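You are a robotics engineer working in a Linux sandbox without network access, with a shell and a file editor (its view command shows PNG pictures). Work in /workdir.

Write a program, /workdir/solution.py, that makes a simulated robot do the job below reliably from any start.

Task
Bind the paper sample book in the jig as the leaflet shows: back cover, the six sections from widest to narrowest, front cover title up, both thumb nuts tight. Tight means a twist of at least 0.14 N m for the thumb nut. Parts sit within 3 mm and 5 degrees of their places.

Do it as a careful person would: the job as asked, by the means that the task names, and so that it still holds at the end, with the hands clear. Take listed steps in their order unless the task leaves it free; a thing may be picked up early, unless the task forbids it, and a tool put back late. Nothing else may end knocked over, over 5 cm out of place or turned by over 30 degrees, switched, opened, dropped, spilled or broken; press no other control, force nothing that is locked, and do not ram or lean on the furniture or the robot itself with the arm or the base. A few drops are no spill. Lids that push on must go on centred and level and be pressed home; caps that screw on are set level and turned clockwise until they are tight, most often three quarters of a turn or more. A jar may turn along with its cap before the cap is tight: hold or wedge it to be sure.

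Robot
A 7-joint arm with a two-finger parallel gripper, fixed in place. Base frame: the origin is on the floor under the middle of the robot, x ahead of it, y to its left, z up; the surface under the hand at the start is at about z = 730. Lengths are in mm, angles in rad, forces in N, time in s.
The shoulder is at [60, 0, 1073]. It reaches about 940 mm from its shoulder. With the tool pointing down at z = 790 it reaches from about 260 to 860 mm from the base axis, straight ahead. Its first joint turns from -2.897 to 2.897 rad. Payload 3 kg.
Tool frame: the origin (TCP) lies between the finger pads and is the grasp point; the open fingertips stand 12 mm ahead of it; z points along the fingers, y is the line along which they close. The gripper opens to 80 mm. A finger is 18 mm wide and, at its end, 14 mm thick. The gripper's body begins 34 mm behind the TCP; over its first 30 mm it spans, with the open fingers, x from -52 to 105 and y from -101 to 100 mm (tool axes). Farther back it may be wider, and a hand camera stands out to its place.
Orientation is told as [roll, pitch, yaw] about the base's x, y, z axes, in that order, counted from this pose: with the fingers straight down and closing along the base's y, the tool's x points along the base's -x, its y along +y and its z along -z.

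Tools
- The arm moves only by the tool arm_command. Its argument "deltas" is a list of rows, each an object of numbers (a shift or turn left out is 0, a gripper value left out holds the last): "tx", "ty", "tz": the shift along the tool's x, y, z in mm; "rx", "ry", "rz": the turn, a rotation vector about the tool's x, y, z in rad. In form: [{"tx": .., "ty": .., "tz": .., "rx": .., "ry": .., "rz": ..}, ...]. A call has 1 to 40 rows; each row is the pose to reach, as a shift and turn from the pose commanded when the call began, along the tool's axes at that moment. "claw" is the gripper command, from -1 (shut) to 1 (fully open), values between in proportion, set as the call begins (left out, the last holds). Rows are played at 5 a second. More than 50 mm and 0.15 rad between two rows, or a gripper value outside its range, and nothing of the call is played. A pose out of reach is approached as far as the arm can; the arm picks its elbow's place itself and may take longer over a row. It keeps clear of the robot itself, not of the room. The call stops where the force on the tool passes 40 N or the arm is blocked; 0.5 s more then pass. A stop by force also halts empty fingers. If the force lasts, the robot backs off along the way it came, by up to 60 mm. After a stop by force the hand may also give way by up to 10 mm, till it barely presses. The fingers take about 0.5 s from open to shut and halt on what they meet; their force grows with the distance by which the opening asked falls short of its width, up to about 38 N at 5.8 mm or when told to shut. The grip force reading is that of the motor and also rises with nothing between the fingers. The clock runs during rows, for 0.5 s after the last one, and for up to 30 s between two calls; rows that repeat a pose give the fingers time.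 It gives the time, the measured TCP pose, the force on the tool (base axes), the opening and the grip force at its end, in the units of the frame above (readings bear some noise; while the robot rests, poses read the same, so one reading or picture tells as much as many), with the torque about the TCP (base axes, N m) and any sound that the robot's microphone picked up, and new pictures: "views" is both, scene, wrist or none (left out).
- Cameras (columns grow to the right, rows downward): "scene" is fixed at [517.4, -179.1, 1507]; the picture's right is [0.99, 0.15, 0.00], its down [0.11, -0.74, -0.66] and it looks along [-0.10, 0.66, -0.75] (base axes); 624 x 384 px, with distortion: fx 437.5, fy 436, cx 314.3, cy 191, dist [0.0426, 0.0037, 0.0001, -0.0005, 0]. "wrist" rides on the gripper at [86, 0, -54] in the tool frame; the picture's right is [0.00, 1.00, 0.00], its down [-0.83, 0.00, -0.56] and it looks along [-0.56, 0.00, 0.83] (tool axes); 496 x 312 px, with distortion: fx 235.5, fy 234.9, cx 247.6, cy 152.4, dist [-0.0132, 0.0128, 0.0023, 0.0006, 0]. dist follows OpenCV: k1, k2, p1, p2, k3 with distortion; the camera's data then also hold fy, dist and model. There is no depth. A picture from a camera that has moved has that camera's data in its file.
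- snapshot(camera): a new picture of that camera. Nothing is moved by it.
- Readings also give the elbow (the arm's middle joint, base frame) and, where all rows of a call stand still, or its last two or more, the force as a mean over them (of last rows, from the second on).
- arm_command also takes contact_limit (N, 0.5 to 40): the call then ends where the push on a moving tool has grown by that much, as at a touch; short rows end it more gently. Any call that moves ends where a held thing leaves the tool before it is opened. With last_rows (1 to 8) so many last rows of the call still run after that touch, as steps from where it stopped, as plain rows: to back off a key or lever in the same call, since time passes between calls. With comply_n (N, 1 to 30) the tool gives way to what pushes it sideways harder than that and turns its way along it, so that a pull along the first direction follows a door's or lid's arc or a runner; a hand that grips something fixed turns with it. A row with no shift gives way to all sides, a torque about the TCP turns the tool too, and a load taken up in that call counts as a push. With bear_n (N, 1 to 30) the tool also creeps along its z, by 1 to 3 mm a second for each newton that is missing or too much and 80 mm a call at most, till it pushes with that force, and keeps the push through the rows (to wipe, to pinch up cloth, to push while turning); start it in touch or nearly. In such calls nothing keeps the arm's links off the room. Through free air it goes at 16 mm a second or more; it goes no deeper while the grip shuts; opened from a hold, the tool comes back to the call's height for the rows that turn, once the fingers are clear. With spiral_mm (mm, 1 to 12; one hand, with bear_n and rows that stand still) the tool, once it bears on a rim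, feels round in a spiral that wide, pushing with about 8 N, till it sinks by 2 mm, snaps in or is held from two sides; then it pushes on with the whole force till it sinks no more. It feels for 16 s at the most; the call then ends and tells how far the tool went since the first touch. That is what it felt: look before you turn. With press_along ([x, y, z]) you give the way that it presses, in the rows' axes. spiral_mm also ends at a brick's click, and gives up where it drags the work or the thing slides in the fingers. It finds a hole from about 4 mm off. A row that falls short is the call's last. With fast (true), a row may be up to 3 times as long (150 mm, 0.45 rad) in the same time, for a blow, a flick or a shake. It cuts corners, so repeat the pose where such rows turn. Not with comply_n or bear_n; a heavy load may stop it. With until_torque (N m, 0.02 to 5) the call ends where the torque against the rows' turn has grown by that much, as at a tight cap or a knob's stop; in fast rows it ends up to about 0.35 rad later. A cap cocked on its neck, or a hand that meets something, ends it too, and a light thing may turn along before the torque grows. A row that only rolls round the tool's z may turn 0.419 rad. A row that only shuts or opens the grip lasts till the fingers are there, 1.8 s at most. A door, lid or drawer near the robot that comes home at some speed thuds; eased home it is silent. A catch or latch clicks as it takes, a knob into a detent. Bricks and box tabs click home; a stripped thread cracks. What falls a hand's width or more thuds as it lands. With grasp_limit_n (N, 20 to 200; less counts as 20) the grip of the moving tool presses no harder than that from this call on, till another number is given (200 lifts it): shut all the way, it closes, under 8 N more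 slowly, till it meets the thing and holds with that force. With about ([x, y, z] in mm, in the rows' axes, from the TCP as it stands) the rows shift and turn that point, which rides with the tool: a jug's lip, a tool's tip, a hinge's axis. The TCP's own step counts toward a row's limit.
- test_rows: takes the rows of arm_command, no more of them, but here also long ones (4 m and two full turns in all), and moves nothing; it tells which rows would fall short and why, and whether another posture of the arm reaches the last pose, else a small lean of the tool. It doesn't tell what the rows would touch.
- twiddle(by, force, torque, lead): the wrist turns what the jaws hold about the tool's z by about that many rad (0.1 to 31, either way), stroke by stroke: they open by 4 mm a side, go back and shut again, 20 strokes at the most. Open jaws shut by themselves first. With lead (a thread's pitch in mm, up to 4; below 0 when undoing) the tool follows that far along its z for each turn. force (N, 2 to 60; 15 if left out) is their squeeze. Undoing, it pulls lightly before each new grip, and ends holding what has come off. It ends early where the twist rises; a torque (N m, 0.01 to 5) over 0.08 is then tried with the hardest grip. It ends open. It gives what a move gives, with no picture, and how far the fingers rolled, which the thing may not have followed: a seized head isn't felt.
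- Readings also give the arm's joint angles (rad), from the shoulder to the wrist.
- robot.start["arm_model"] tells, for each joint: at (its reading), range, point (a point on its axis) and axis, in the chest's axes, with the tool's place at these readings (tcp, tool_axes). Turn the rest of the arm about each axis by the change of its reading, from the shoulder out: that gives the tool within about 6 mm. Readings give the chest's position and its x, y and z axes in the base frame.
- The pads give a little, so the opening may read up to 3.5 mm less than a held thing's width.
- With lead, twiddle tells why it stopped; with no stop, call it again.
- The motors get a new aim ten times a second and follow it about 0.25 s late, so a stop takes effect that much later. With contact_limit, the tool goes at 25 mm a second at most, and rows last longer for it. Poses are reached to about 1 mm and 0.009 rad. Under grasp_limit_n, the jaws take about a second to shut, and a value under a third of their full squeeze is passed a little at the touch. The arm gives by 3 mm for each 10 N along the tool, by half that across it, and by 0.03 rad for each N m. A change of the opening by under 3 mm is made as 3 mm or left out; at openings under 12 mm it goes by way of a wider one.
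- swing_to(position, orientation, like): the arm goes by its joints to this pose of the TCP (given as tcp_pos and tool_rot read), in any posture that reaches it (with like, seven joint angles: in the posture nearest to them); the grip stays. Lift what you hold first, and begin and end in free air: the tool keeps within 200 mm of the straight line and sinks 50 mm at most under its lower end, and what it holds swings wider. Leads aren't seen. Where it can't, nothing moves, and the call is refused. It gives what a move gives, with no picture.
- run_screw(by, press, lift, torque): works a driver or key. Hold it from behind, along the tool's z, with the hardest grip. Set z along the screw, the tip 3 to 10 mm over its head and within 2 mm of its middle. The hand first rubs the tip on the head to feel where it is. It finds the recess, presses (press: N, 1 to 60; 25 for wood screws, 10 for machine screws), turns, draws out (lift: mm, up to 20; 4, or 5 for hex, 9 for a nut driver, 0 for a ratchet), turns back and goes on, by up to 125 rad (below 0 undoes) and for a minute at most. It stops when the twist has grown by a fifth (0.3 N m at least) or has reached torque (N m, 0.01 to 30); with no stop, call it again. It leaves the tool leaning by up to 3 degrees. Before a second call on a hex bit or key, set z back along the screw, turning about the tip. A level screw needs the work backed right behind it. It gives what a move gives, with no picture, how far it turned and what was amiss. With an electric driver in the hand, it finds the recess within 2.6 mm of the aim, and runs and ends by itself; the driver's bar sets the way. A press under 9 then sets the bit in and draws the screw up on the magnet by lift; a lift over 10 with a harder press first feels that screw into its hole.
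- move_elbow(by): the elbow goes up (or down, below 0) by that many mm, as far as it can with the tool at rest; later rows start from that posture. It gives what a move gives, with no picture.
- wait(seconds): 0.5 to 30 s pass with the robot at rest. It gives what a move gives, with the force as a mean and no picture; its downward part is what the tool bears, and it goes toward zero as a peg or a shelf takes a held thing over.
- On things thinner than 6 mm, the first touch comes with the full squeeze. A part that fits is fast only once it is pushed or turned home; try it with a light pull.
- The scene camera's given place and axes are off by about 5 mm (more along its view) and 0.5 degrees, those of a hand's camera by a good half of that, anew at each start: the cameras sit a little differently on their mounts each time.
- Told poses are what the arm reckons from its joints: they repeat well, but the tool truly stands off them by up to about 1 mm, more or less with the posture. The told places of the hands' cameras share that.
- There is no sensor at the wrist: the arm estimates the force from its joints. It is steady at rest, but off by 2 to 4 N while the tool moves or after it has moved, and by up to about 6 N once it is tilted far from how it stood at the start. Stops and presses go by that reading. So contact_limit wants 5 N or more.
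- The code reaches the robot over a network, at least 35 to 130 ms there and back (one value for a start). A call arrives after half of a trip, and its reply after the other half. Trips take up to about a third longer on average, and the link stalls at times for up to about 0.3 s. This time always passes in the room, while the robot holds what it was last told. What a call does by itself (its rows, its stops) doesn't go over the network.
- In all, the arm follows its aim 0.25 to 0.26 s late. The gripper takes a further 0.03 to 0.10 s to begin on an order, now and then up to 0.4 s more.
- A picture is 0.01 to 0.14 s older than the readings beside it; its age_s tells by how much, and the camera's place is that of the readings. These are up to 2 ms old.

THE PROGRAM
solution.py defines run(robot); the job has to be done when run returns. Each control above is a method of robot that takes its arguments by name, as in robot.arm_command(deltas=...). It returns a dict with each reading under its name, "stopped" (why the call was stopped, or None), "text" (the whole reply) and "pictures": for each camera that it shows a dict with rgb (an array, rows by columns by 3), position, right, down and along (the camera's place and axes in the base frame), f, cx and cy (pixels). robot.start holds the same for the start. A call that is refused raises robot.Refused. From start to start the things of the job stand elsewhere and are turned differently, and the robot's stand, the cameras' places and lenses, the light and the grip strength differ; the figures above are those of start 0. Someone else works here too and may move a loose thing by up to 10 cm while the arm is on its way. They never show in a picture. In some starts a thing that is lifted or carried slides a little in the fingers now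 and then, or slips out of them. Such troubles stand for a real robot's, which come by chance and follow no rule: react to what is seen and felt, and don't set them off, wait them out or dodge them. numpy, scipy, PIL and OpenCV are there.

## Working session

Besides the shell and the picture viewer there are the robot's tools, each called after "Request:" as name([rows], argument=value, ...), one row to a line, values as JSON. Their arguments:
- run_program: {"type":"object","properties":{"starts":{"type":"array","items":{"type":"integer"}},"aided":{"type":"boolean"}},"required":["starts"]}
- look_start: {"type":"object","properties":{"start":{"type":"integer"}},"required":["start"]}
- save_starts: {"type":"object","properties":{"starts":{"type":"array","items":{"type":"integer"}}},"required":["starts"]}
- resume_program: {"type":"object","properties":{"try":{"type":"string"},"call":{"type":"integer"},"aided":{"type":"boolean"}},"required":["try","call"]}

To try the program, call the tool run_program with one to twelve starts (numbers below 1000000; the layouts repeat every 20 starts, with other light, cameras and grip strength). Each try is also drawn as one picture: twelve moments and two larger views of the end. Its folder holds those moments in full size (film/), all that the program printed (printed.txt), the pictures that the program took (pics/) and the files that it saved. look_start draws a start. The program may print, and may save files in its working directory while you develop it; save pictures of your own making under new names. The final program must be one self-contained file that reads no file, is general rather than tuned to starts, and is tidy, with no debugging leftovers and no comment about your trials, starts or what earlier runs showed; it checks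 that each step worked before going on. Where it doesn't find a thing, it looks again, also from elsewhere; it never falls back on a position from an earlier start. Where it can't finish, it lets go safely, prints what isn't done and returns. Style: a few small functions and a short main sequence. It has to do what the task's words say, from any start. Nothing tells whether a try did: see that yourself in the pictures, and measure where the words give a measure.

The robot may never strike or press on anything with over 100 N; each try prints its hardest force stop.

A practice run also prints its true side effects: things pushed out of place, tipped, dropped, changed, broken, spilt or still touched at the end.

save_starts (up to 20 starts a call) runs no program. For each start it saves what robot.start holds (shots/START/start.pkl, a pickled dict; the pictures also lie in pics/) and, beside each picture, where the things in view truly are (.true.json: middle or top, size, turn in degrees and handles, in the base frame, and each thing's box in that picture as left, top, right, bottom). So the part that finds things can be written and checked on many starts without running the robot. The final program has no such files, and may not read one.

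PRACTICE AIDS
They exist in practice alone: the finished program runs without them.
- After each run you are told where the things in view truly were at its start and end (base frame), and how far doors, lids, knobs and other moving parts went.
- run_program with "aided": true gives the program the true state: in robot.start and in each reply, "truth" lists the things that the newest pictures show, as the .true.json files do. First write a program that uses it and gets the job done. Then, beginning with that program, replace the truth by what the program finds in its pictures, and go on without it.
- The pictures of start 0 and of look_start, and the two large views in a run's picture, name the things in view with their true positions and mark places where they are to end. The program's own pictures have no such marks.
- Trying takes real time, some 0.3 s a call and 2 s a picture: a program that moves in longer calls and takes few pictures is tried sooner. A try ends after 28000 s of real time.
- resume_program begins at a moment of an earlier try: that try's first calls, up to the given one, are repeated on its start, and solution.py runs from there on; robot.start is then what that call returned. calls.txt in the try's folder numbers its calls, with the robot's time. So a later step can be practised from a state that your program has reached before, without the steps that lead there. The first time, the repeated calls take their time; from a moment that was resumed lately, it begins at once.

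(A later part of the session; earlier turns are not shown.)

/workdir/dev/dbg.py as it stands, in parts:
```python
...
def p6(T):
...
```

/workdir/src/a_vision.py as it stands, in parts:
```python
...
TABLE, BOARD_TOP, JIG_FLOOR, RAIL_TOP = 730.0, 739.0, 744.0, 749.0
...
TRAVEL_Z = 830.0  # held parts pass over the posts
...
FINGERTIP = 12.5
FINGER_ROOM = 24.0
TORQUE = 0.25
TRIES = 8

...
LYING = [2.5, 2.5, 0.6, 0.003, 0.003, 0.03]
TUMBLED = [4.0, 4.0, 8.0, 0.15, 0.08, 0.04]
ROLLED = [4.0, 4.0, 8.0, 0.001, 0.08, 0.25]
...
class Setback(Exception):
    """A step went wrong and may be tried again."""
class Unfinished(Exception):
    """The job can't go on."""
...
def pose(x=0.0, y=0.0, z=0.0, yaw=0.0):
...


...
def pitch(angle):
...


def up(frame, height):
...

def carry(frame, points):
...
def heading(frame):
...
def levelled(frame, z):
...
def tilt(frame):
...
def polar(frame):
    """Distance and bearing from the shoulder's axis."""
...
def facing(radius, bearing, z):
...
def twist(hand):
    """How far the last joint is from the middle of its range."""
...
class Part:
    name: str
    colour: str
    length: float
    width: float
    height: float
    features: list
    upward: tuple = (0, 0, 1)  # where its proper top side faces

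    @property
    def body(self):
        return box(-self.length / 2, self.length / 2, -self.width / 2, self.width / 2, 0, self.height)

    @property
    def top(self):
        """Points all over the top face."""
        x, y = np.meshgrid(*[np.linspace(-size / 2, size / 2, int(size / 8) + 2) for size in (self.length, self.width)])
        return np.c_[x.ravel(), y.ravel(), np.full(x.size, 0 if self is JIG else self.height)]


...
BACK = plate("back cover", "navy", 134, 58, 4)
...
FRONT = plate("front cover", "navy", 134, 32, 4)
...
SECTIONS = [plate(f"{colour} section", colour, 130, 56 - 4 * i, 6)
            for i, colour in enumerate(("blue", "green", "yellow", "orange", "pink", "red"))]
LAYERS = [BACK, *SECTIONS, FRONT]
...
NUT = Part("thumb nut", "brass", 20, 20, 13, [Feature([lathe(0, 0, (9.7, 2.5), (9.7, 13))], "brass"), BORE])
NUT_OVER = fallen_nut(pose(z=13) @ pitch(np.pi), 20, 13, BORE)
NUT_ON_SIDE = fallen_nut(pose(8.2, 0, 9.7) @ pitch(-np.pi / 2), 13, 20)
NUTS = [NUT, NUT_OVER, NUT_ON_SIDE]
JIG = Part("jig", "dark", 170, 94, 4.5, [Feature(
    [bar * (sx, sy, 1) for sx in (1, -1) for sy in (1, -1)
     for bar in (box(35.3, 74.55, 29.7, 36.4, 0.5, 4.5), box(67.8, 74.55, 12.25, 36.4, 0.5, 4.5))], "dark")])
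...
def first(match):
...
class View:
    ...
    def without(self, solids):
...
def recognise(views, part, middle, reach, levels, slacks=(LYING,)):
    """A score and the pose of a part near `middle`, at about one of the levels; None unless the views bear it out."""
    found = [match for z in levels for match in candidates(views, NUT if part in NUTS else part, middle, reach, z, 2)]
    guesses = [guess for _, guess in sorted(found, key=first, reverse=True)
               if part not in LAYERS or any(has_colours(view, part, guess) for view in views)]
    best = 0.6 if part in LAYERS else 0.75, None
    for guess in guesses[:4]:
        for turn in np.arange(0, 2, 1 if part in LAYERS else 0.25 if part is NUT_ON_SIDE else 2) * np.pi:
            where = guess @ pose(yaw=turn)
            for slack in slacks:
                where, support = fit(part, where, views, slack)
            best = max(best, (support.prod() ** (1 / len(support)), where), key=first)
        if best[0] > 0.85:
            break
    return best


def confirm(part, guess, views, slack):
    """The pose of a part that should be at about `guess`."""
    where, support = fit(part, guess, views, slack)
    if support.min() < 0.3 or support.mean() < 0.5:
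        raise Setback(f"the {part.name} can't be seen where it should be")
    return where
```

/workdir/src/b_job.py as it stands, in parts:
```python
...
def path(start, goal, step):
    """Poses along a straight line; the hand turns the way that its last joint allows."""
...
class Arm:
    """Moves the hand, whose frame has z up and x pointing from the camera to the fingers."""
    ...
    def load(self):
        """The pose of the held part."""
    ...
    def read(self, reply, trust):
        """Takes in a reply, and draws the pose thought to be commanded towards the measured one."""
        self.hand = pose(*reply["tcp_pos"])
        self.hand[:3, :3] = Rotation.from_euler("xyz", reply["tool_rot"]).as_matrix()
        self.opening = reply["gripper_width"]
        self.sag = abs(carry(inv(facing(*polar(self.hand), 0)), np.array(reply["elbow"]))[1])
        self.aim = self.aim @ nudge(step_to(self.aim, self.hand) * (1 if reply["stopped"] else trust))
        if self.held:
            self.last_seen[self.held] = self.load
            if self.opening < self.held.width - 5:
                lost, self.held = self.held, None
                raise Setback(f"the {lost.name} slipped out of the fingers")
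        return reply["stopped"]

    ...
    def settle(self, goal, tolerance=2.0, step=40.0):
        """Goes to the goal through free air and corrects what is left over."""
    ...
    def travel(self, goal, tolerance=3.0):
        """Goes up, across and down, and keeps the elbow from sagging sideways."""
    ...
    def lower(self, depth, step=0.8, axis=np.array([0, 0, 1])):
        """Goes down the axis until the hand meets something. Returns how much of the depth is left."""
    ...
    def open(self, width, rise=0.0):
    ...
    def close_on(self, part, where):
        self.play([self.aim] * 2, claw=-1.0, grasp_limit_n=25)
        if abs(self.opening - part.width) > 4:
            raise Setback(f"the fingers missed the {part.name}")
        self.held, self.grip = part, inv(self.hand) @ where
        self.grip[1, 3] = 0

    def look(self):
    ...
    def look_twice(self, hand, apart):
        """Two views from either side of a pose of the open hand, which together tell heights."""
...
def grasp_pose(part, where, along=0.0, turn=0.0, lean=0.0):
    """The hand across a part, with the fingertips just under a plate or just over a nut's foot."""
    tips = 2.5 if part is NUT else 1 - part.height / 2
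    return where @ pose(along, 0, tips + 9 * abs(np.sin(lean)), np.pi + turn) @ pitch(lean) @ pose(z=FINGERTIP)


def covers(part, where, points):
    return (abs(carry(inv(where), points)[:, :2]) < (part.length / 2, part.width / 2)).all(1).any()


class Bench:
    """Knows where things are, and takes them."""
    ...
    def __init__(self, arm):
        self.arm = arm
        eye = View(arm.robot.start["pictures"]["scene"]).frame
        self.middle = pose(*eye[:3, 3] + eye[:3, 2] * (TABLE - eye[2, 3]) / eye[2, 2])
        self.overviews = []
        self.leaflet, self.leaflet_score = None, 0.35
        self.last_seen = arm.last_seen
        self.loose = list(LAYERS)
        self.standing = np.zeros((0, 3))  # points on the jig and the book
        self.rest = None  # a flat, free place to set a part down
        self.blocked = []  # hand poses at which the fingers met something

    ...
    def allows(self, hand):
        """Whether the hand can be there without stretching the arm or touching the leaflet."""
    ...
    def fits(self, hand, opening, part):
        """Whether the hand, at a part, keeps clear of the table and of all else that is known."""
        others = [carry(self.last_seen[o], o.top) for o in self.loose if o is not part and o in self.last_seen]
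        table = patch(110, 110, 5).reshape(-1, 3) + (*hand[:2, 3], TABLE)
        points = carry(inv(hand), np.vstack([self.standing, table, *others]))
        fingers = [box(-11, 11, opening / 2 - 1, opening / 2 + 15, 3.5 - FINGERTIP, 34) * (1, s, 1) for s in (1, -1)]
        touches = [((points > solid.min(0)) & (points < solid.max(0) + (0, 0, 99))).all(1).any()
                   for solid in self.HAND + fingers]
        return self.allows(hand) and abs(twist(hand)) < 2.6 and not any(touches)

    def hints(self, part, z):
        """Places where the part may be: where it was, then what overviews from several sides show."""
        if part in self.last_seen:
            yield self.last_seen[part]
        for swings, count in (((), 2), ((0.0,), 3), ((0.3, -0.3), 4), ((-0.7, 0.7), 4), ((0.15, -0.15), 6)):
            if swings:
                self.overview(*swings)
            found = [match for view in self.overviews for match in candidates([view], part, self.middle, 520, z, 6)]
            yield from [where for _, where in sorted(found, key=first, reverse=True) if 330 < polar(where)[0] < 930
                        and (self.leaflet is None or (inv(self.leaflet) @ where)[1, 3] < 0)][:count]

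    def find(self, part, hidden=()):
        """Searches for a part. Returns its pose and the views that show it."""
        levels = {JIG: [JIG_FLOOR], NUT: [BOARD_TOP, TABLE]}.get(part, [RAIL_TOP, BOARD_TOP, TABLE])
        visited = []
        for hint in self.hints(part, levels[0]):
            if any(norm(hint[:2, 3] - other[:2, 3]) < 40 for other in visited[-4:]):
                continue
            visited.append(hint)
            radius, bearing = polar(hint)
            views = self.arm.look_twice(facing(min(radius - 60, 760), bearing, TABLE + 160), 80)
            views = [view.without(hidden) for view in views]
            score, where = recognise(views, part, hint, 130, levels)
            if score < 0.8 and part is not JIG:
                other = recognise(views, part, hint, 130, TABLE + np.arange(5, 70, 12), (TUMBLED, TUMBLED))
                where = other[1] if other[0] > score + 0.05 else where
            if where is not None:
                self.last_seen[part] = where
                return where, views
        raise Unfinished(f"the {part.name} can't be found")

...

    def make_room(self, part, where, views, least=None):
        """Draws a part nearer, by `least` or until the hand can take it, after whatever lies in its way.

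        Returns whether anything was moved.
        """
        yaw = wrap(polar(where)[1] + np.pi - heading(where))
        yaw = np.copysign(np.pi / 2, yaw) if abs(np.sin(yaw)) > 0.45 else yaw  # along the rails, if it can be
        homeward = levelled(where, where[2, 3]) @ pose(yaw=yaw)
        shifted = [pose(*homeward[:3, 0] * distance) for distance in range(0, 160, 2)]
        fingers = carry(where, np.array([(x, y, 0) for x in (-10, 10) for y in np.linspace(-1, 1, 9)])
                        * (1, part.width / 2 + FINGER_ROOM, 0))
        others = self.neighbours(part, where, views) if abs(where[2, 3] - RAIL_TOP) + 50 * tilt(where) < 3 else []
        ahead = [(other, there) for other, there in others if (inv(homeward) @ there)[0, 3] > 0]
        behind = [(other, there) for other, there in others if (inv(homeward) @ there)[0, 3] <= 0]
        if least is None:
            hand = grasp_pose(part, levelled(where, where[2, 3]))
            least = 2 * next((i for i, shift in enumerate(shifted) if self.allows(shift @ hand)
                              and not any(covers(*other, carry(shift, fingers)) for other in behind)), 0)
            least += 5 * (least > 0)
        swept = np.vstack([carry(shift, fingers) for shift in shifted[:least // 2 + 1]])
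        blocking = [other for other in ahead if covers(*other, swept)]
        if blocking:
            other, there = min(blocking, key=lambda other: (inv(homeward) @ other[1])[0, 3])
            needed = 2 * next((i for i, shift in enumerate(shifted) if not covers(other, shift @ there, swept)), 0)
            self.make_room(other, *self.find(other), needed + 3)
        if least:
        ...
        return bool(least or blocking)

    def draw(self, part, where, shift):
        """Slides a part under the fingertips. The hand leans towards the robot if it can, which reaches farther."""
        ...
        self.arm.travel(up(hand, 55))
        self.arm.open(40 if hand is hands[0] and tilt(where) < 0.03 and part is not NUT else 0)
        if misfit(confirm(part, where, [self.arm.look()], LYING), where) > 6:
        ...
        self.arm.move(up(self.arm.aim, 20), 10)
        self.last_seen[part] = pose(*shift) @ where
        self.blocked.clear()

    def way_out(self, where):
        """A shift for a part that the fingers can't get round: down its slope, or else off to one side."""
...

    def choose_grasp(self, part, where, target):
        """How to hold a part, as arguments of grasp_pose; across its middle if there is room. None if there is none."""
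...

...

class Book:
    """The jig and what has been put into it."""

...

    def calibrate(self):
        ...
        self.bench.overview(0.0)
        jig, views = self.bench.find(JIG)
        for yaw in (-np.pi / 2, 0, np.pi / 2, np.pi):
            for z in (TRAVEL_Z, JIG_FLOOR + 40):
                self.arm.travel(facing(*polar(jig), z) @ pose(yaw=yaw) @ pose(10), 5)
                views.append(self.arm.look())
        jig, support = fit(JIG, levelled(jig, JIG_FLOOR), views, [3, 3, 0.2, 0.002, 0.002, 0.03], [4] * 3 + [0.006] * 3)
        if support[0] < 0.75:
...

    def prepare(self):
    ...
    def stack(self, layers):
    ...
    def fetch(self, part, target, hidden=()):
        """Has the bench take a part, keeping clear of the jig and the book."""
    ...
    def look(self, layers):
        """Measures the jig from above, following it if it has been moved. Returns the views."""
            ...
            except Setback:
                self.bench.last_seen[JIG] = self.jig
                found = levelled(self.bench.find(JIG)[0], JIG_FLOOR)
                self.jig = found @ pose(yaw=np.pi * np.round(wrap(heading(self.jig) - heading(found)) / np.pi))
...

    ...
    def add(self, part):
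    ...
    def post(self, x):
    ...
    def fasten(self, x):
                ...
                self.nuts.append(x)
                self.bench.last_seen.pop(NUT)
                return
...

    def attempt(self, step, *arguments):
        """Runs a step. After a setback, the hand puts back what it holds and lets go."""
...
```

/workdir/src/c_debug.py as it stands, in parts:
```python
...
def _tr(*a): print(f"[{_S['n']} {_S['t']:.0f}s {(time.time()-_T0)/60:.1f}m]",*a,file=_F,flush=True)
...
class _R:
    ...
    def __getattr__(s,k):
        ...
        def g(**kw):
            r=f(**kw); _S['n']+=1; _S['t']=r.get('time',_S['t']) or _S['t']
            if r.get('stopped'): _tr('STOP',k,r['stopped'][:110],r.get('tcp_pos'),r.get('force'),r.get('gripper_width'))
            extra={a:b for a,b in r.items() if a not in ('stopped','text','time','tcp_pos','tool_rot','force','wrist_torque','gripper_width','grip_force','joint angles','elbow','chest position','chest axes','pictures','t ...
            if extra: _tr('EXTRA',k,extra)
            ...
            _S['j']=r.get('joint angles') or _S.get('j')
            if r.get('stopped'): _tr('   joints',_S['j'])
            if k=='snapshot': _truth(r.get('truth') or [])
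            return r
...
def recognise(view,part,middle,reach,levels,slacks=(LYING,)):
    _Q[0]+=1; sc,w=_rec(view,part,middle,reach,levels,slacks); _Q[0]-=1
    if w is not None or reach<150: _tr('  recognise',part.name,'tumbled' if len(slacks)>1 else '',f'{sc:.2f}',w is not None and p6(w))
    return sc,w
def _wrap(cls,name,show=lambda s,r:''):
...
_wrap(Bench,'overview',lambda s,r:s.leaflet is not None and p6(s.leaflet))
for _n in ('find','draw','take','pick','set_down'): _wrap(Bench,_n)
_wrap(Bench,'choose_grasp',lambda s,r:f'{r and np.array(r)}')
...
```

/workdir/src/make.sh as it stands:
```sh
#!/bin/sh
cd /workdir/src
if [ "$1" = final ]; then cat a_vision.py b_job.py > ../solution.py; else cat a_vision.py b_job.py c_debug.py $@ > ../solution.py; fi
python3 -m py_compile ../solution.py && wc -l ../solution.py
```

View /workdir/v/n3.png

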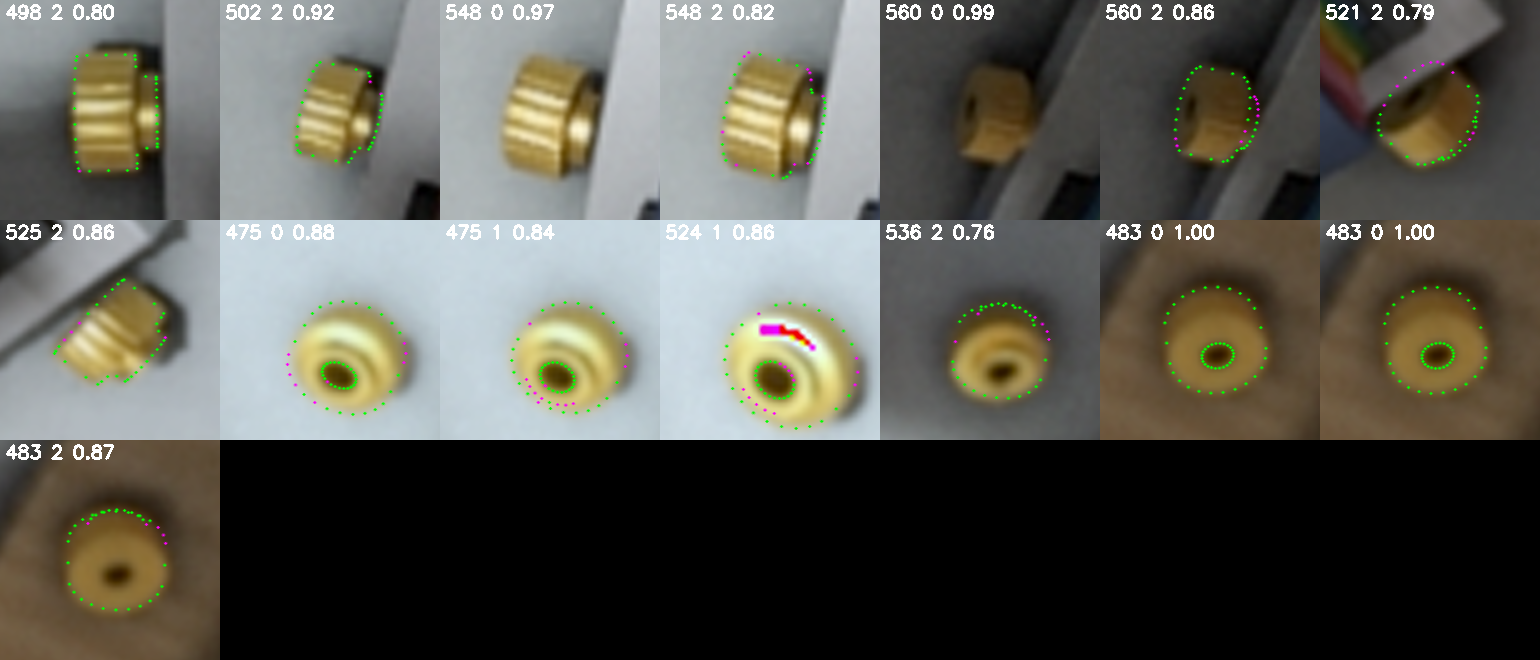

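```bash
cd /workdir/src; python3 - <<'E'
def rep(s,old,new,n=1):
    assert s.count(old)==n,(old,s.count(old)); return s.replace(old,new)
a=open('a_vision.py').read()
a=rep(a,'''FINGER_ROOM = 24.0
''','''FINGER_ROOM = 24.0
LEANS = -0.42, 0.85  # how far the hand can lean either way, close to a surface
''')
a=rep(a,'''def confirm(part, guess, views, slack):''','''def identify(views, part, middle):
    """How the views show a part near `middle`, lying flat or else tumbled: a score, its pose or None, and its shape."""
    levels = {JIG: [JIG_FLOOR], NUT: [BOARD_TOP, TABLE]}.get(part, [RAIL_TOP, BOARD_TOP, TABLE])
    flat = *recognise(views, part, middle, 130, levels), part
    if flat[0] > 0.8 + 0.1 * (part is NUT) or part is JIG:
        return flat
    levels = TABLE + np.arange(0 if part is NUT else 5, 70, 12)
    tumbled = max([(*recognise(views, shape, middle, 130, levels, [TUMBLED if shape is part else ROLLED] * 2), shape)
                   for shape in (NUTS if part is NUT else [part])], key=first)
    return tumbled if tumbled[0] > flat[0] + 0.05 or flat[1] is None else flat


def confirm(part, guess, views, slack):''')
a=rep(a,"best = 0.6 if part in LAYERS else 0.75, None","best = 0.75 if part is JIG else 0.6, None")
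open('a_vision.py','w').write(a)

b=open('b_job.py').read()
b=rep(b,"self.last_seen[self.held] = self.load","self.last_seen[self.held.name] = self.load")
b=rep(b,'''    tips = 2.5 if part is NUT else 1 - part.height / 2
''','''    tips = {NUT: 2.5, NUT_OVER: 0.8, NUT_ON_SIDE: 3.0}.get(part, 1 - part.height / 2)
''')
b=rep(b,"with the fingertips just under a plate or just over a nut's foot.","with the fingertips just under a plate or just over what a nut lies on.")
b=rep(b,'''def covers(''','''def righting(nut, grip):
    """How far up a held nut's top can be turned by leaning the hand, and that lean."""
    return max(((pitch(lean) @ grip)[2, :3] @ nut.upward, lean) for lean in LEANS)


def covers(''')
b=rep(b,"self.loose = list(LAYERS)","self.loose = [*LAYERS, NUT]")
b=rep(b,"self.rest = None  # a flat, free place to set a part down","self.rest = None  # a free place on the rails to set a part down")
b=rep(b,'''        others = [carry(self.last_seen[o], o.top) for o in self.loose if o is not part and o in self.last_seen]
''','''        others = [carry(self.last_seen[other.name], other.top) for other in self.loose
                  if other.name != part.name and other.name in self.last_seen]
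''')
b=rep(b,'''        if part in self.last_seen:
            yield self.last_seen[part]
''','''        if part.name in self.last_seen:
            yield self.last_seen[part.name]
''')
b=rep(b,'''(inv(self.leaflet) @ where)[1, 3] < 0)][:count]
''','''(inv(self.leaflet) @ where)[1, 3] < 0)][:count]
            if count == 3:
                yield self.middle
''')
i=b.index("    def find(self, part"); j=b.index("    def make_room(")
b=b[:i]+'''    def look_around(self, spot, heights=(TRAVEL_Z,)):
        """Views of a spot from all four sides, as far as there is room."""
        views = []
        for yaw in (-np.pi / 2, 0, np.pi / 2, np.pi):
            for hand in filter(self.allows, [facing(*polar(spot), z) @ pose(yaw=yaw) @ pose(10) for z in heights]):
                self.arm.travel(hand, 5)
                views.append(self.arm.look())
        return views

    def find(self, part, hidden=()):
        """Searches for a part. Returns its shape as it lies, its pose and the views that show it."""
        visited = []
        for hint in self.hints(part, {JIG: JIG_FLOOR, NUT: BOARD_TOP}.get(part, RAIL_TOP)):
            if any(norm(hint[:2, 3] - other[:2, 3]) < 40 for other in visited[-4:]):
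                continue
            visited.append(hint)
            radius, bearing = polar(hint)
            views = self.arm.look_twice(facing(min(radius - 60, 760), bearing, TABLE + 160), 80)
            views = [view.without(hidden) for view in views]
            score, where, shape = identify(views, part, hint)
            if part is not JIG and (where is None or part is NUT and (score < 0.9 or shape is not NUT)):
                hint = hint if where is None else where
                views += [view.without(hidden) for view in self.look_around(hint)]
                score, where, shape = identify(views, part, hint)
            if where is not None and (part is not NUT or score > 0.72):
                self.last_seen[part.name] = where
                return shape, where, views
        raise Unfinished(f"the {part.name} can't be found")

    def neighbours(self, part, where, views):
        """Notes the other loose parts that the views show near a part. Returns the layers among them, with their poses."""
        found = [(other, *recognise(views, other, where, 170, [BOARD_TOP if other is NUT else RAIL_TOP]))
                 for other in self.loose if other is not part]
        found = [(other, there) for other, score, there in found if score > (0.75 if other is NUT else 0.6)]
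        self.last_seen.update((other.name, there) for other, there in found)
        return [(other, there) for other, there in found if other is not NUT]

'''+b[j:]
b=rep(b,"self.make_room(other, *self.find(other), needed + 3)","self.make_room(*self.find(other), needed + 3)")
b=rep(b,"tilt(where) < 0.03 and part is not NUT else 0","tilt(where) < 0.03 and part in LAYERS else 0")
b=rep(b,"self.last_seen[part] = pose(*shift) @ where","self.last_seen[part.name] = pose(*shift) @ where")
i=b.index("    def choose_grasp("); j=b.index("class Book:")
b=b[:i]+'''    def grasps(self, part, where, target):
        """Ways to hold a part, as arguments of grasp_pose, the best first."""
        turns = np.arange(0, 2, 0.25 if part in (NUT, NUT_OVER) else 1) * np.pi
        turns = sorted(turns, key=lambda turn: max(abs(twist(grasp_pose(part, f, 0, turn))) for f in (where, target)))
        alongs = (0, 25, -25, 50, -50) if part in LAYERS else (0, 5, -5)
        ways = [(along, turn, lean) for along in alongs for lean in (0, 0.3, -0.3, 0.55) for turn in turns]
        if part is NUT_ON_SIDE:
            ways.sort(key=lambda way: -min(righting(part, inv(grasp_pose(part, pose(), *way)))[0], 0.7))
        if part is NUT_OVER and norm(where[:2, 3] - self.rest[:2, 3]) < 40:
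            ways = [(0, heading(self.rest) - heading(where) + yaw, LEANS[0]) for yaw in (np.pi / 2, -np.pi / 2)] + ways
        return ways

    def choose_grasp(self, part, where, target):
        """The best way to hold a part for which there is room, or None."""
        for grasp in self.grasps(part, where, target):
            hand = grasp_pose(part, where, *grasp)
            fresh = all(abs(hand[:3, 1] @ other[:3, 1]) < 0.9 or norm(hand[:3, 3] - other[:3, 3]) > part.length / 5
                        for other in self.blocked)
            if fresh and self.fits(hand, part.width + 12, part):
                return grasp
        return None

    def pick(self, part, where, grasp):
        arm = self.arm
        arm.travel(up(grasp_pose(part, where, *grasp), 60))
        arm.open(part.width + 12)
        where = confirm(part, where, [arm.look()], LYING if part in LAYERS else [2.5, 2.5, 0.2, 0.001, 0.001, 0.001])
        hand = grasp_pose(part, where, *grasp)
        self.blocked.append(hand)
        arm.settle(hand @ pose(z=16), 0.8, 20)
        if arm.lower(16, 2, hand[:3, 2]) > min(1 + 2 * part.height / 3, 4.5):
            raise Setback(f"the fingers can't get down beside the {part.name}")
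        arm.close_on(part, where)
        self.blocked.clear()

    def set_down(self):
        """Sets the held part down at the rest; a nut that has fallen over is turned towards upright."""
        arm = self.arm
        hands = [self.rest @ pose(yaw=yaw) @ inv(arm.grip) for yaw in (0, np.pi)]
        if arm.held in (NUT_OVER, NUT_ON_SIDE):
            lean = pitch(righting(arm.held, arm.grip)[1])
            hands = [self.rest @ pose(z=7, yaw=yaw) @ lean @ pose(z=9) for yaw in (np.pi / 2, -np.pi / 2)]
        arm.travel(up(min(hands, key=lambda hand: abs(twist(hand)) + 9 * (not self.allows(hand))), 20))
        arm.lower(34, 2)
        arm.open(arm.opening + 10, 1.5)

    def take(self, part, target, hidden=()):
        """Picks a part up so that the hand can set it on the target. One that lies awkwardly is first laid better."""
        for _ in range(TRIES):
            shape, where, views = self.find(part, hidden)
            if shape in (NUT, NUT_OVER):
                where = where @ pose(yaw=polar(where)[1] - np.pi / 2 - heading(where))
            if part in LAYERS and self.make_room(part, where, views):
                continue
            grasp = self.choose_grasp(shape, where, target)
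            plain = grasp is not None and shape is part and grasp[0] == grasp[2] == 0
            if grasp is None or not plain and self.rest is None:
                self.draw(shape, where, self.way_out(where))
                continue
            if self.rest is None or plain and part in LAYERS and on_rails(where):
                self.rest = levelled(where, where[2, 3])
            self.pick(shape, where, grasp)
            if plain and (part is NUT or abs(twist(target @ inv(self.arm.grip))) < 2.6):
                return
            self.set_down()
        raise Setback(f"the {part.name} can't be taken")


'''+b[j:]
b=rep(b,"if abs(where[2, 3] - RAIL_TOP) + 50 * tilt(where) < 3 else []","if on_rails(where) else []")
b=rep(b,'''def covers(''','''def on_rails(where):
    return abs(where[2, 3] - RAIL_TOP) + 50 * tilt(where) < 3


def covers(''')
b=rep(b,'''        jig, views = self.bench.find(JIG)
        for yaw in (-np.pi / 2, 0, np.pi / 2, np.pi):
            for z in (TRAVEL_Z, JIG_FLOOR + 40):
                self.arm.travel(facing(*polar(jig), z) @ pose(yaw=yaw) @ pose(10), 5)
                views.append(self.arm.look())
''','''        _, jig, views = self.bench.find(JIG)
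        views += self.bench.look_around(jig, (TRAVEL_Z, JIG_FLOOR + 40))
''')
b=rep(b,"self.bench.last_seen[JIG] = self.jig","self.bench.last_seen[JIG.name] = self.jig")
b=rep(b,"self.bench.find(JIG)[0]","self.bench.find(JIG)[1]")
b=rep(b,"self.bench.last_seen.pop(NUT)","self.bench.last_seen.pop(NUT.name)")
open('b_job.py','w').write(b)
c=open('c_debug.py').read()
c=rep(c,"part.name,'tumbled' if len(slacks)>1 else ''","part.name,NUTS.index(part) if part in NUTS else '','tumbled' if len(slacks)>1 else '',len(view)")
c=rep(c,"for _n in ('find','draw',","_wrap(Bench,'find',lambda s,r:f'{NUTS.index(r[0]) if r[0] in NUTS else str()} {p6(r[1])}')\nfor _n in ('look_around','draw',")
c=rep(c,"_tr('STOP',k,r['stopped'][:110]","_tr('STOP',k,r['stopped'][11:110].replace('the force on the tool changed by as much as was asked; the commanded pose now lies on the','touch')[:70]")
c=rep(c,"            if r.get('stopped'): _tr('   joints',_S['j'])\n","            if r.get('stopped') and 'as much as' not in r['stopped']: _tr('   joints',_S['j'])\n")
c=rep(c,"'stopped in'))","'stopped in','out of reach' if k=='move_elbow' else 'zz'))")
open('c_debug.py','w').write(c)
E
cat > nuttest.py <<'E'
def _nutrun(robot):
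    arm=Arm(robot); bench=Bench(arm); book=Book(arm,bench); rng=np.random.default_rng()
    full=[carry(place_of(l),l.top) for l in LAYERS]
    book.prepare()
    LAYERS_ALL=list(LAYERS)
    order=[BACK,SECTIONS[0],SECTIONS[3],FRONT]
    global place_of
    place_of=lambda p: pose(0,(BACK.width-p.width)/2,sum(l.height for l in order[:order.index(p)]))
    for p in order: book.add(p)
    t0=time.time(); n=0
    def take():
        book.fetch(NUT,book.post(-40),book.stack(book.layers)); return True
    while time.time()-t0<24*60:
        for _ in range(4):
            ok=book.attempt(take)
            if ok: break
        t=[x for x in _S['truth'] if 'nut' in x['name']]
        _tr('RESULT',n,ok,[(x['centre'],x['tilt']) for x in t]); n+=1
        if not ok: return
        a=arm.load[:2,3]; goal=book.jig@pose(rng.uniform(-130,130),rng.uniform(-60,70))
        f=book.jig[:3,3].copy()
        hand=pose(*goal[:2,3],TRAVEL_Z,heading(arm.hand)+rng.uniform(-.5,.5))
        if abs(twist(hand))>2.4: hand=hand@pose(yaw=-np.sign(twist(hand)))
        arm.travel(hand,8); _tr('DROP',p6(arm.load)); arm.open(28)
def _run(robot):
    try: _nutrun(robot)
    except (Unfinished,Setback) as e: print('Stopped',e)
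E
./make.sh nuttest.py; cd /workdir/dev; python3 - <<'E'
import sys; sys.path.insert(0,'/workdir/src')
src=open('/workdir/src/a_vision.py').read()+open('/workdir/src/b_job.py').read()
exec(src)
import pickle,types
from dbg import p6
class R: start=pickle.load(open('/workdir/shots/0/start.pkl','rb'))
arm=Arm(R); b=Bench(arm); b.rest=pose(549,263,749,-0.68)
b.leaflet=pose(520,620,730,-0.78)
jig=pose(402,504,744,2.2)
b.standing=carry(jig,np.vstack([JIG.top,*JIG.features[0].solids]+[carry(place_of(l),l.top) for l in LAYERS]))
for shape,w in ((NUT_OVER,pose(549,263,739,0.3)),(NUT_OVER,pose(430,397,730,0)),(NUT_ON_SIDE,pose(430,397,730,0)),(NUT_ON_SIDE,pose(430,397,730,3)),(NUT_ON_SIDE,levelled(jig@pose(0,55,0,np.pi/2),730)),(NUT_ON_SIDE,levelled(jig@pose(0,55,0,-np.pi/2),730)),(NUT_ON_SIDE,levelled(jig@pose(0,-55,0,-np.pi/2),730)),(NUT_ON_SIDE,levelled(jig@pose(0,-55,0,np.pi/2),730)),(NUT_ON_SIDE,levelled(jig@pose(0,-58,0,0),730)),(NUT,levelled(jig@pose(0,58,0,0),730)),(NUT,levelled(jig@pose(96,0,0,0),730))):
    g=b.choose_grasp(shape,w,jig)
    print(NUTS.index(shape),g and np.round(g,2), g and np.round(righting(shape,inv(grasp_pose(shape,w,*g))@w),2))
E
```

```text
1194 ../solution.py
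1 [ 0.   -2.55 -0.42] [-0.3   0.85]
1 [0.   2.36 0.3 ] [-0.75 -0.42]
2 None None
2 None None
2 [5.   3.14 0.3 ] [0.52 0.85]
2 [0.   0.   0.55] [ 0.82 -0.42]
2 [5.   3.14 0.3 ] [0.52 0.85]
2 [0.   0.   0.55] [ 0.82 -0.42]
2 None None
0 [0.   4.71 0.3 ] [0.85 0.85]
0 [0.   3.14 0.3 ] [0.85 0.85]
```

```bash
cd /workdir/src; python3 - <<'E'
def rep(s,old,new,n=1):
    assert s.count(old)==n,(old,s.count(old)); return s.replace(old,new)
b=open('b_job.py').read()
b=rep(b,"turns = np.arange(0, 2, 0.25 if part in (NUT, NUT_OVER) else 1) * np.pi","turns = np.arange(0, 2, 1 if part in LAYERS else 0.5 if part is NUT_ON_SIDE else 0.25) * np.pi")
b=rep(b,"if self.opening < self.held.width - 5:","if self.opening < self.held.least_span - 5:")
b=rep(b,"if abs(self.opening - part.width) > 4:","if not part.least_span - 4 < self.opening < part.width + 4:")
open('b_job.py','w').write(b)
a=open('a_vision.py').read()
a=rep(a,'''    @property
    def body(self):''','''    @property
    def least_span(self):
        return min(self.length, self.width)

    @property
    def body(self):''')
open('a_vision.py','w').write(a)
E
./make.sh nuttest.py
```

```text
1198 ../solution.py
```

Request:
run_program(starts=[41,44,49,52], aided=true)

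```text
start 41: the program ran to its end; ended at 732 s after 397 calls; force stops 0; side effects: sb back is still touched; picture: runs/015_start41/film.png
truly, at the start (base frame, mm): binding jig middle [402.0, 579.0, 739.0], turned 50.0 degrees; back cover middle [125.0, 661.0, 775.0], turned -52.0 degrees; blue paper section middle [590.0, 387.0, 752.0], turned -50.0 degrees; green paper section middle [311.0, 805.0, 752.0], turned -52.0 degrees; yellow paper section middle [192.0, 713.0, 752.0], turned -52.0 degrees; orange paper section middle [479.0, 293.0, 752.0], turned -50.0 degrees; pink paper section middle [651.0, 439.0, 752.0], turned -50.0 degrees; red paper section middle [251.0, 758.0, 752.0], turned -52.0 degrees; front cover middle [532.0, 338.0, 751.0], turned -50.0 degrees; thumb nut middle [260.0, 644.0, 745.0], turned -52.0 degrees; thumb nut middle [487.0, 425.0, 745.0], turned -50.0 degrees
truly, at the end (base frame, mm): binding jig middle [402.0, 579.0, 739.0], turned 50.0 degrees; back cover middle [402.0, 578.0, 770.0], turned -130.0 degrees; blue paper section middle [403.0, 578.0, 751.0], turned -131.0 degrees; green paper section middle [311.0, 805.0, 752.0], turned -52.0 degrees; yellow paper section middle [192.0, 713.0, 752.0], turned -52.0 degrees; orange paper section middle [408.0, 573.0, 757.0], turned -131.0 degrees; pink paper section middle [651.0, 439.0, 752.0], turned -50.0 degrees; red paper section middle [251.0, 758.0, 752.0], turned -52.0 degrees; front cover middle [412.0, 569.0, 762.0], turned -131.0 degrees; thumb nut middle [459.0, 672.0, 740.0], turned -97.0 degrees; thumb nut middle [506.0, 633.0, 739.0], turned 87.0 degrees; sample book leaflet middle [635.0, 723.0, 863.0], turned -44.0 degrees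; left paper board middle [229.0, 716.0, 739.0], turned -52.0 degrees; right paper board middle [551.0, 380.0, 739.0], turned -49.0 degrees
Setback: the thumb nut can't be seen where it should be
Setback: the fingers can't get down beside the thumb nut
Setback: the fingertips missed the thumb nut
Setback: the fingertips missed the thumb nut
Setback: the fingertips missed the thumb nut
Setback: the fingertips missed the thumb nut

start 44: the program ran to its end; ended at 787 s after 501 calls; force stops 0; side effects: none; picture: runs/015_start44/film.png
truly, at the start (base frame, mm): binding jig middle [318.0, 573.0, 739.0], turned -45.0 degrees; back cover middle [65.0, 665.0, 775.0], turned -43.0 degrees; blue paper section middle [516.0, 416.0, 752.0], turned -50.0 degrees; green paper section middle [226.0, 836.0, 752.0], turned -43.0 degrees; yellow paper section middle [123.0, 727.0, 752.0], turned -43.0 degrees; orange paper section middle [404.0, 322.0, 752.0], turned -50.0 degrees; pink paper section middle [577.0, 467.0, 752.0], turned -50.0 degrees; red paper section middle [174.0, 781.0, 752.0], turned -43.0 degrees; front cover middle [458.0, 367.0, 751.0], turned -50.0 degrees; thumb nut middle [200.0, 669.0, 745.0], turned -43.0 degrees; thumb nut middle [413.0, 454.0, 745.0], turned -50.0 degrees; left paper board middle [159.0, 736.0, 739.0], turned -43.0 degrees
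truly, at the end (base frame, mm): binding jig middle [319.0, 572.0, 739.0], turned -45.0 degrees; back cover middle [319.0, 572.0, 770.0], turned -45.0 degrees; blue paper section middle [318.0, 572.0, 751.0], turned -45.0 degrees; green paper section middle [224.0, 839.0, 752.0], turned -43.0 degrees; yellow paper section middle [121.0, 731.0, 752.0], turned -43.0 degrees; orange paper section middle [323.0, 577.0, 757.0], turned -45.0 degrees; pink paper section middle [577.0, 467.0, 752.0], turned -50.0 degrees; red paper section middle [171.0, 785.0, 752.0], turned -43.0 degrees; front cover middle [328.0, 580.0, 762.0], turned -45.0 degrees; thumb nut middle [344.0, 673.0, 736.0], turned -23.0 degrees; thumb nut middle [246.0, 661.0, 736.0], turned 150.0 degrees; left paper board middle [156.0, 741.0, 739.0], turned -43.0 degrees; sample book leaflet middle [500.0, 774.0, 863.0], turned -45.0 degrees; right paper board middle [477.0, 409.0, 739.0], turned -50.0 degrees
Setback: the fingers missed the thumb nut
Setback: the fingers can't get down beside the thumb nut

start 49: the program ran to its end; ended at 242 s after 191 calls; force stops 0; side effects: none; picture: runs/015_start49/film.png
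truly, at the start (base frame, mm): binding jig middle [354.0, 608.0, 739.0], turned -45.0 degrees; back cover middle [89.0, 702.0, 775.0], turned -53.0 degrees; blue paper section middle [580.0, 426.0, 752.0], turned -32.0 degrees; green paper section middle [276.0, 845.0, 752.0], turned -53.0 degrees; yellow paper section middle [157.0, 754.0, 752.0], turned -53.0 degrees; orange paper section middle [502.0, 302.0, 752.0], turned -32.0 degrees; pink paper section middle [623.0, 493.0, 752.0], turned -32.0 degrees; red paper section middle [216.0, 799.0, 752.0], turned -53.0 degrees; front cover middle [539.0, 361.0, 751.0], turned -32.0 degrees; thumb nut middle [224.0, 684.0, 745.0], turned -53.0 degrees; thumb nut middle [470.0, 432.0, 745.0], turned -32.0 degrees
truly, at the end (base frame, mm): binding jig middle [354.0, 608.0, 739.0], turned -45.0 degrees; back cover middle [354.0, 608.0, 770.0], turned -45.0 degrees; blue paper section middle [355.0, 608.0, 751.0], turned -45.0 degrees; green paper section middle [276.0, 845.0, 752.0], turned -53.0 degrees; yellow paper section middle [157.0, 754.0, 752.0], turned -53.0 degrees; orange paper section middle [359.0, 613.0, 757.0], turned -45.0 degrees; pink paper section middle [623.0, 493.0, 752.0], turned -32.0 degrees; red paper section middle [216.0, 799.0, 752.0], turned -53.0 degrees; front cover middle [363.0, 617.0, 762.0], turned -45.0 degrees; thumb nut middle [223.0, 684.0, 745.0], turned -56.0 degrees; thumb nut middle [316.0, 652.0, 770.0], turned -53.0 degrees; left paper board middle [194.0, 757.0, 739.0], turned -53.0 degrees; sample book leaflet middle [628.0, 725.0, 863.0], turned -45.0 degrees; right paper board middle [545.0, 408.0, 739.0], turned -32.0 degrees
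Stopped the thumb nut slipped out of the fingers

start 52: the program ran to its end; ended at 631 s after 358 calls; force stops 0; side effects: none; picture: runs/015_start52/film.png
truly, at the start (base frame, mm): binding jig middle [354.0, 467.0, 739.0], turned -45.0 degrees; back cover middle [99.0, 561.0, 775.0], turned -43.0 degrees; blue paper section middle [535.0, 307.0, 752.0], turned -47.0 degrees; green paper section middle [260.0, 732.0, 752.0], turned -43.0 degrees; yellow paper section middle [157.0, 623.0, 752.0], turned -43.0 degrees; orange paper section middle [427.0, 208.0, 752.0], turned -47.0 degrees; pink paper section middle [594.0, 361.0, 752.0], turned -47.0 degrees; red paper section middle [208.0, 677.0, 752.0], turned -43.0 degrees; front cover middle [479.0, 256.0, 751.0], turned -47.0 degrees; thumb nut middle [234.0, 565.0, 745.0], turned -43.0 degrees; thumb nut middle [430.0, 341.0, 745.0], turned -47.0 degrees; right paper board middle [496.0, 299.0, 739.0], turned -47.0 degrees
truly, at the end (base frame, mm): binding jig middle [354.0, 467.0, 739.0], turned -45.0 degrees; back cover middle [353.0, 467.0, 770.0], turned -45.0 degrees; blue paper section middle [354.0, 467.0, 751.0], turned -45.0 degrees; green paper section middle [260.0, 732.0, 752.0], turned -43.0 degrees; yellow paper section middle [157.0, 623.0, 752.0], turned -43.0 degrees; orange paper section middle [358.0, 471.0, 757.0], turned -45.0 degrees; pink paper section middle [594.0, 361.0, 752.0], turned -47.0 degrees; red paper section middle [208.0, 677.0, 752.0], turned -43.0 degrees; front cover middle [362.0, 476.0, 762.0], turned -45.0 degrees; thumb nut middle [404.0, 366.0, 736.0], turned -25.0 degrees; right paper board middle [496.0, 299.0, 739.0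], turned -47.0 degrees; left paper board middle [193.0, 632.0, 739.0], turned -43.0 degrees; sample book leaflet middle [588.0, 633.0, 863.0], turned -45.0 degrees
Setback: the thumb nut slipped out of the fingers
Stopped the thumb nut slipped out of the fingers
```

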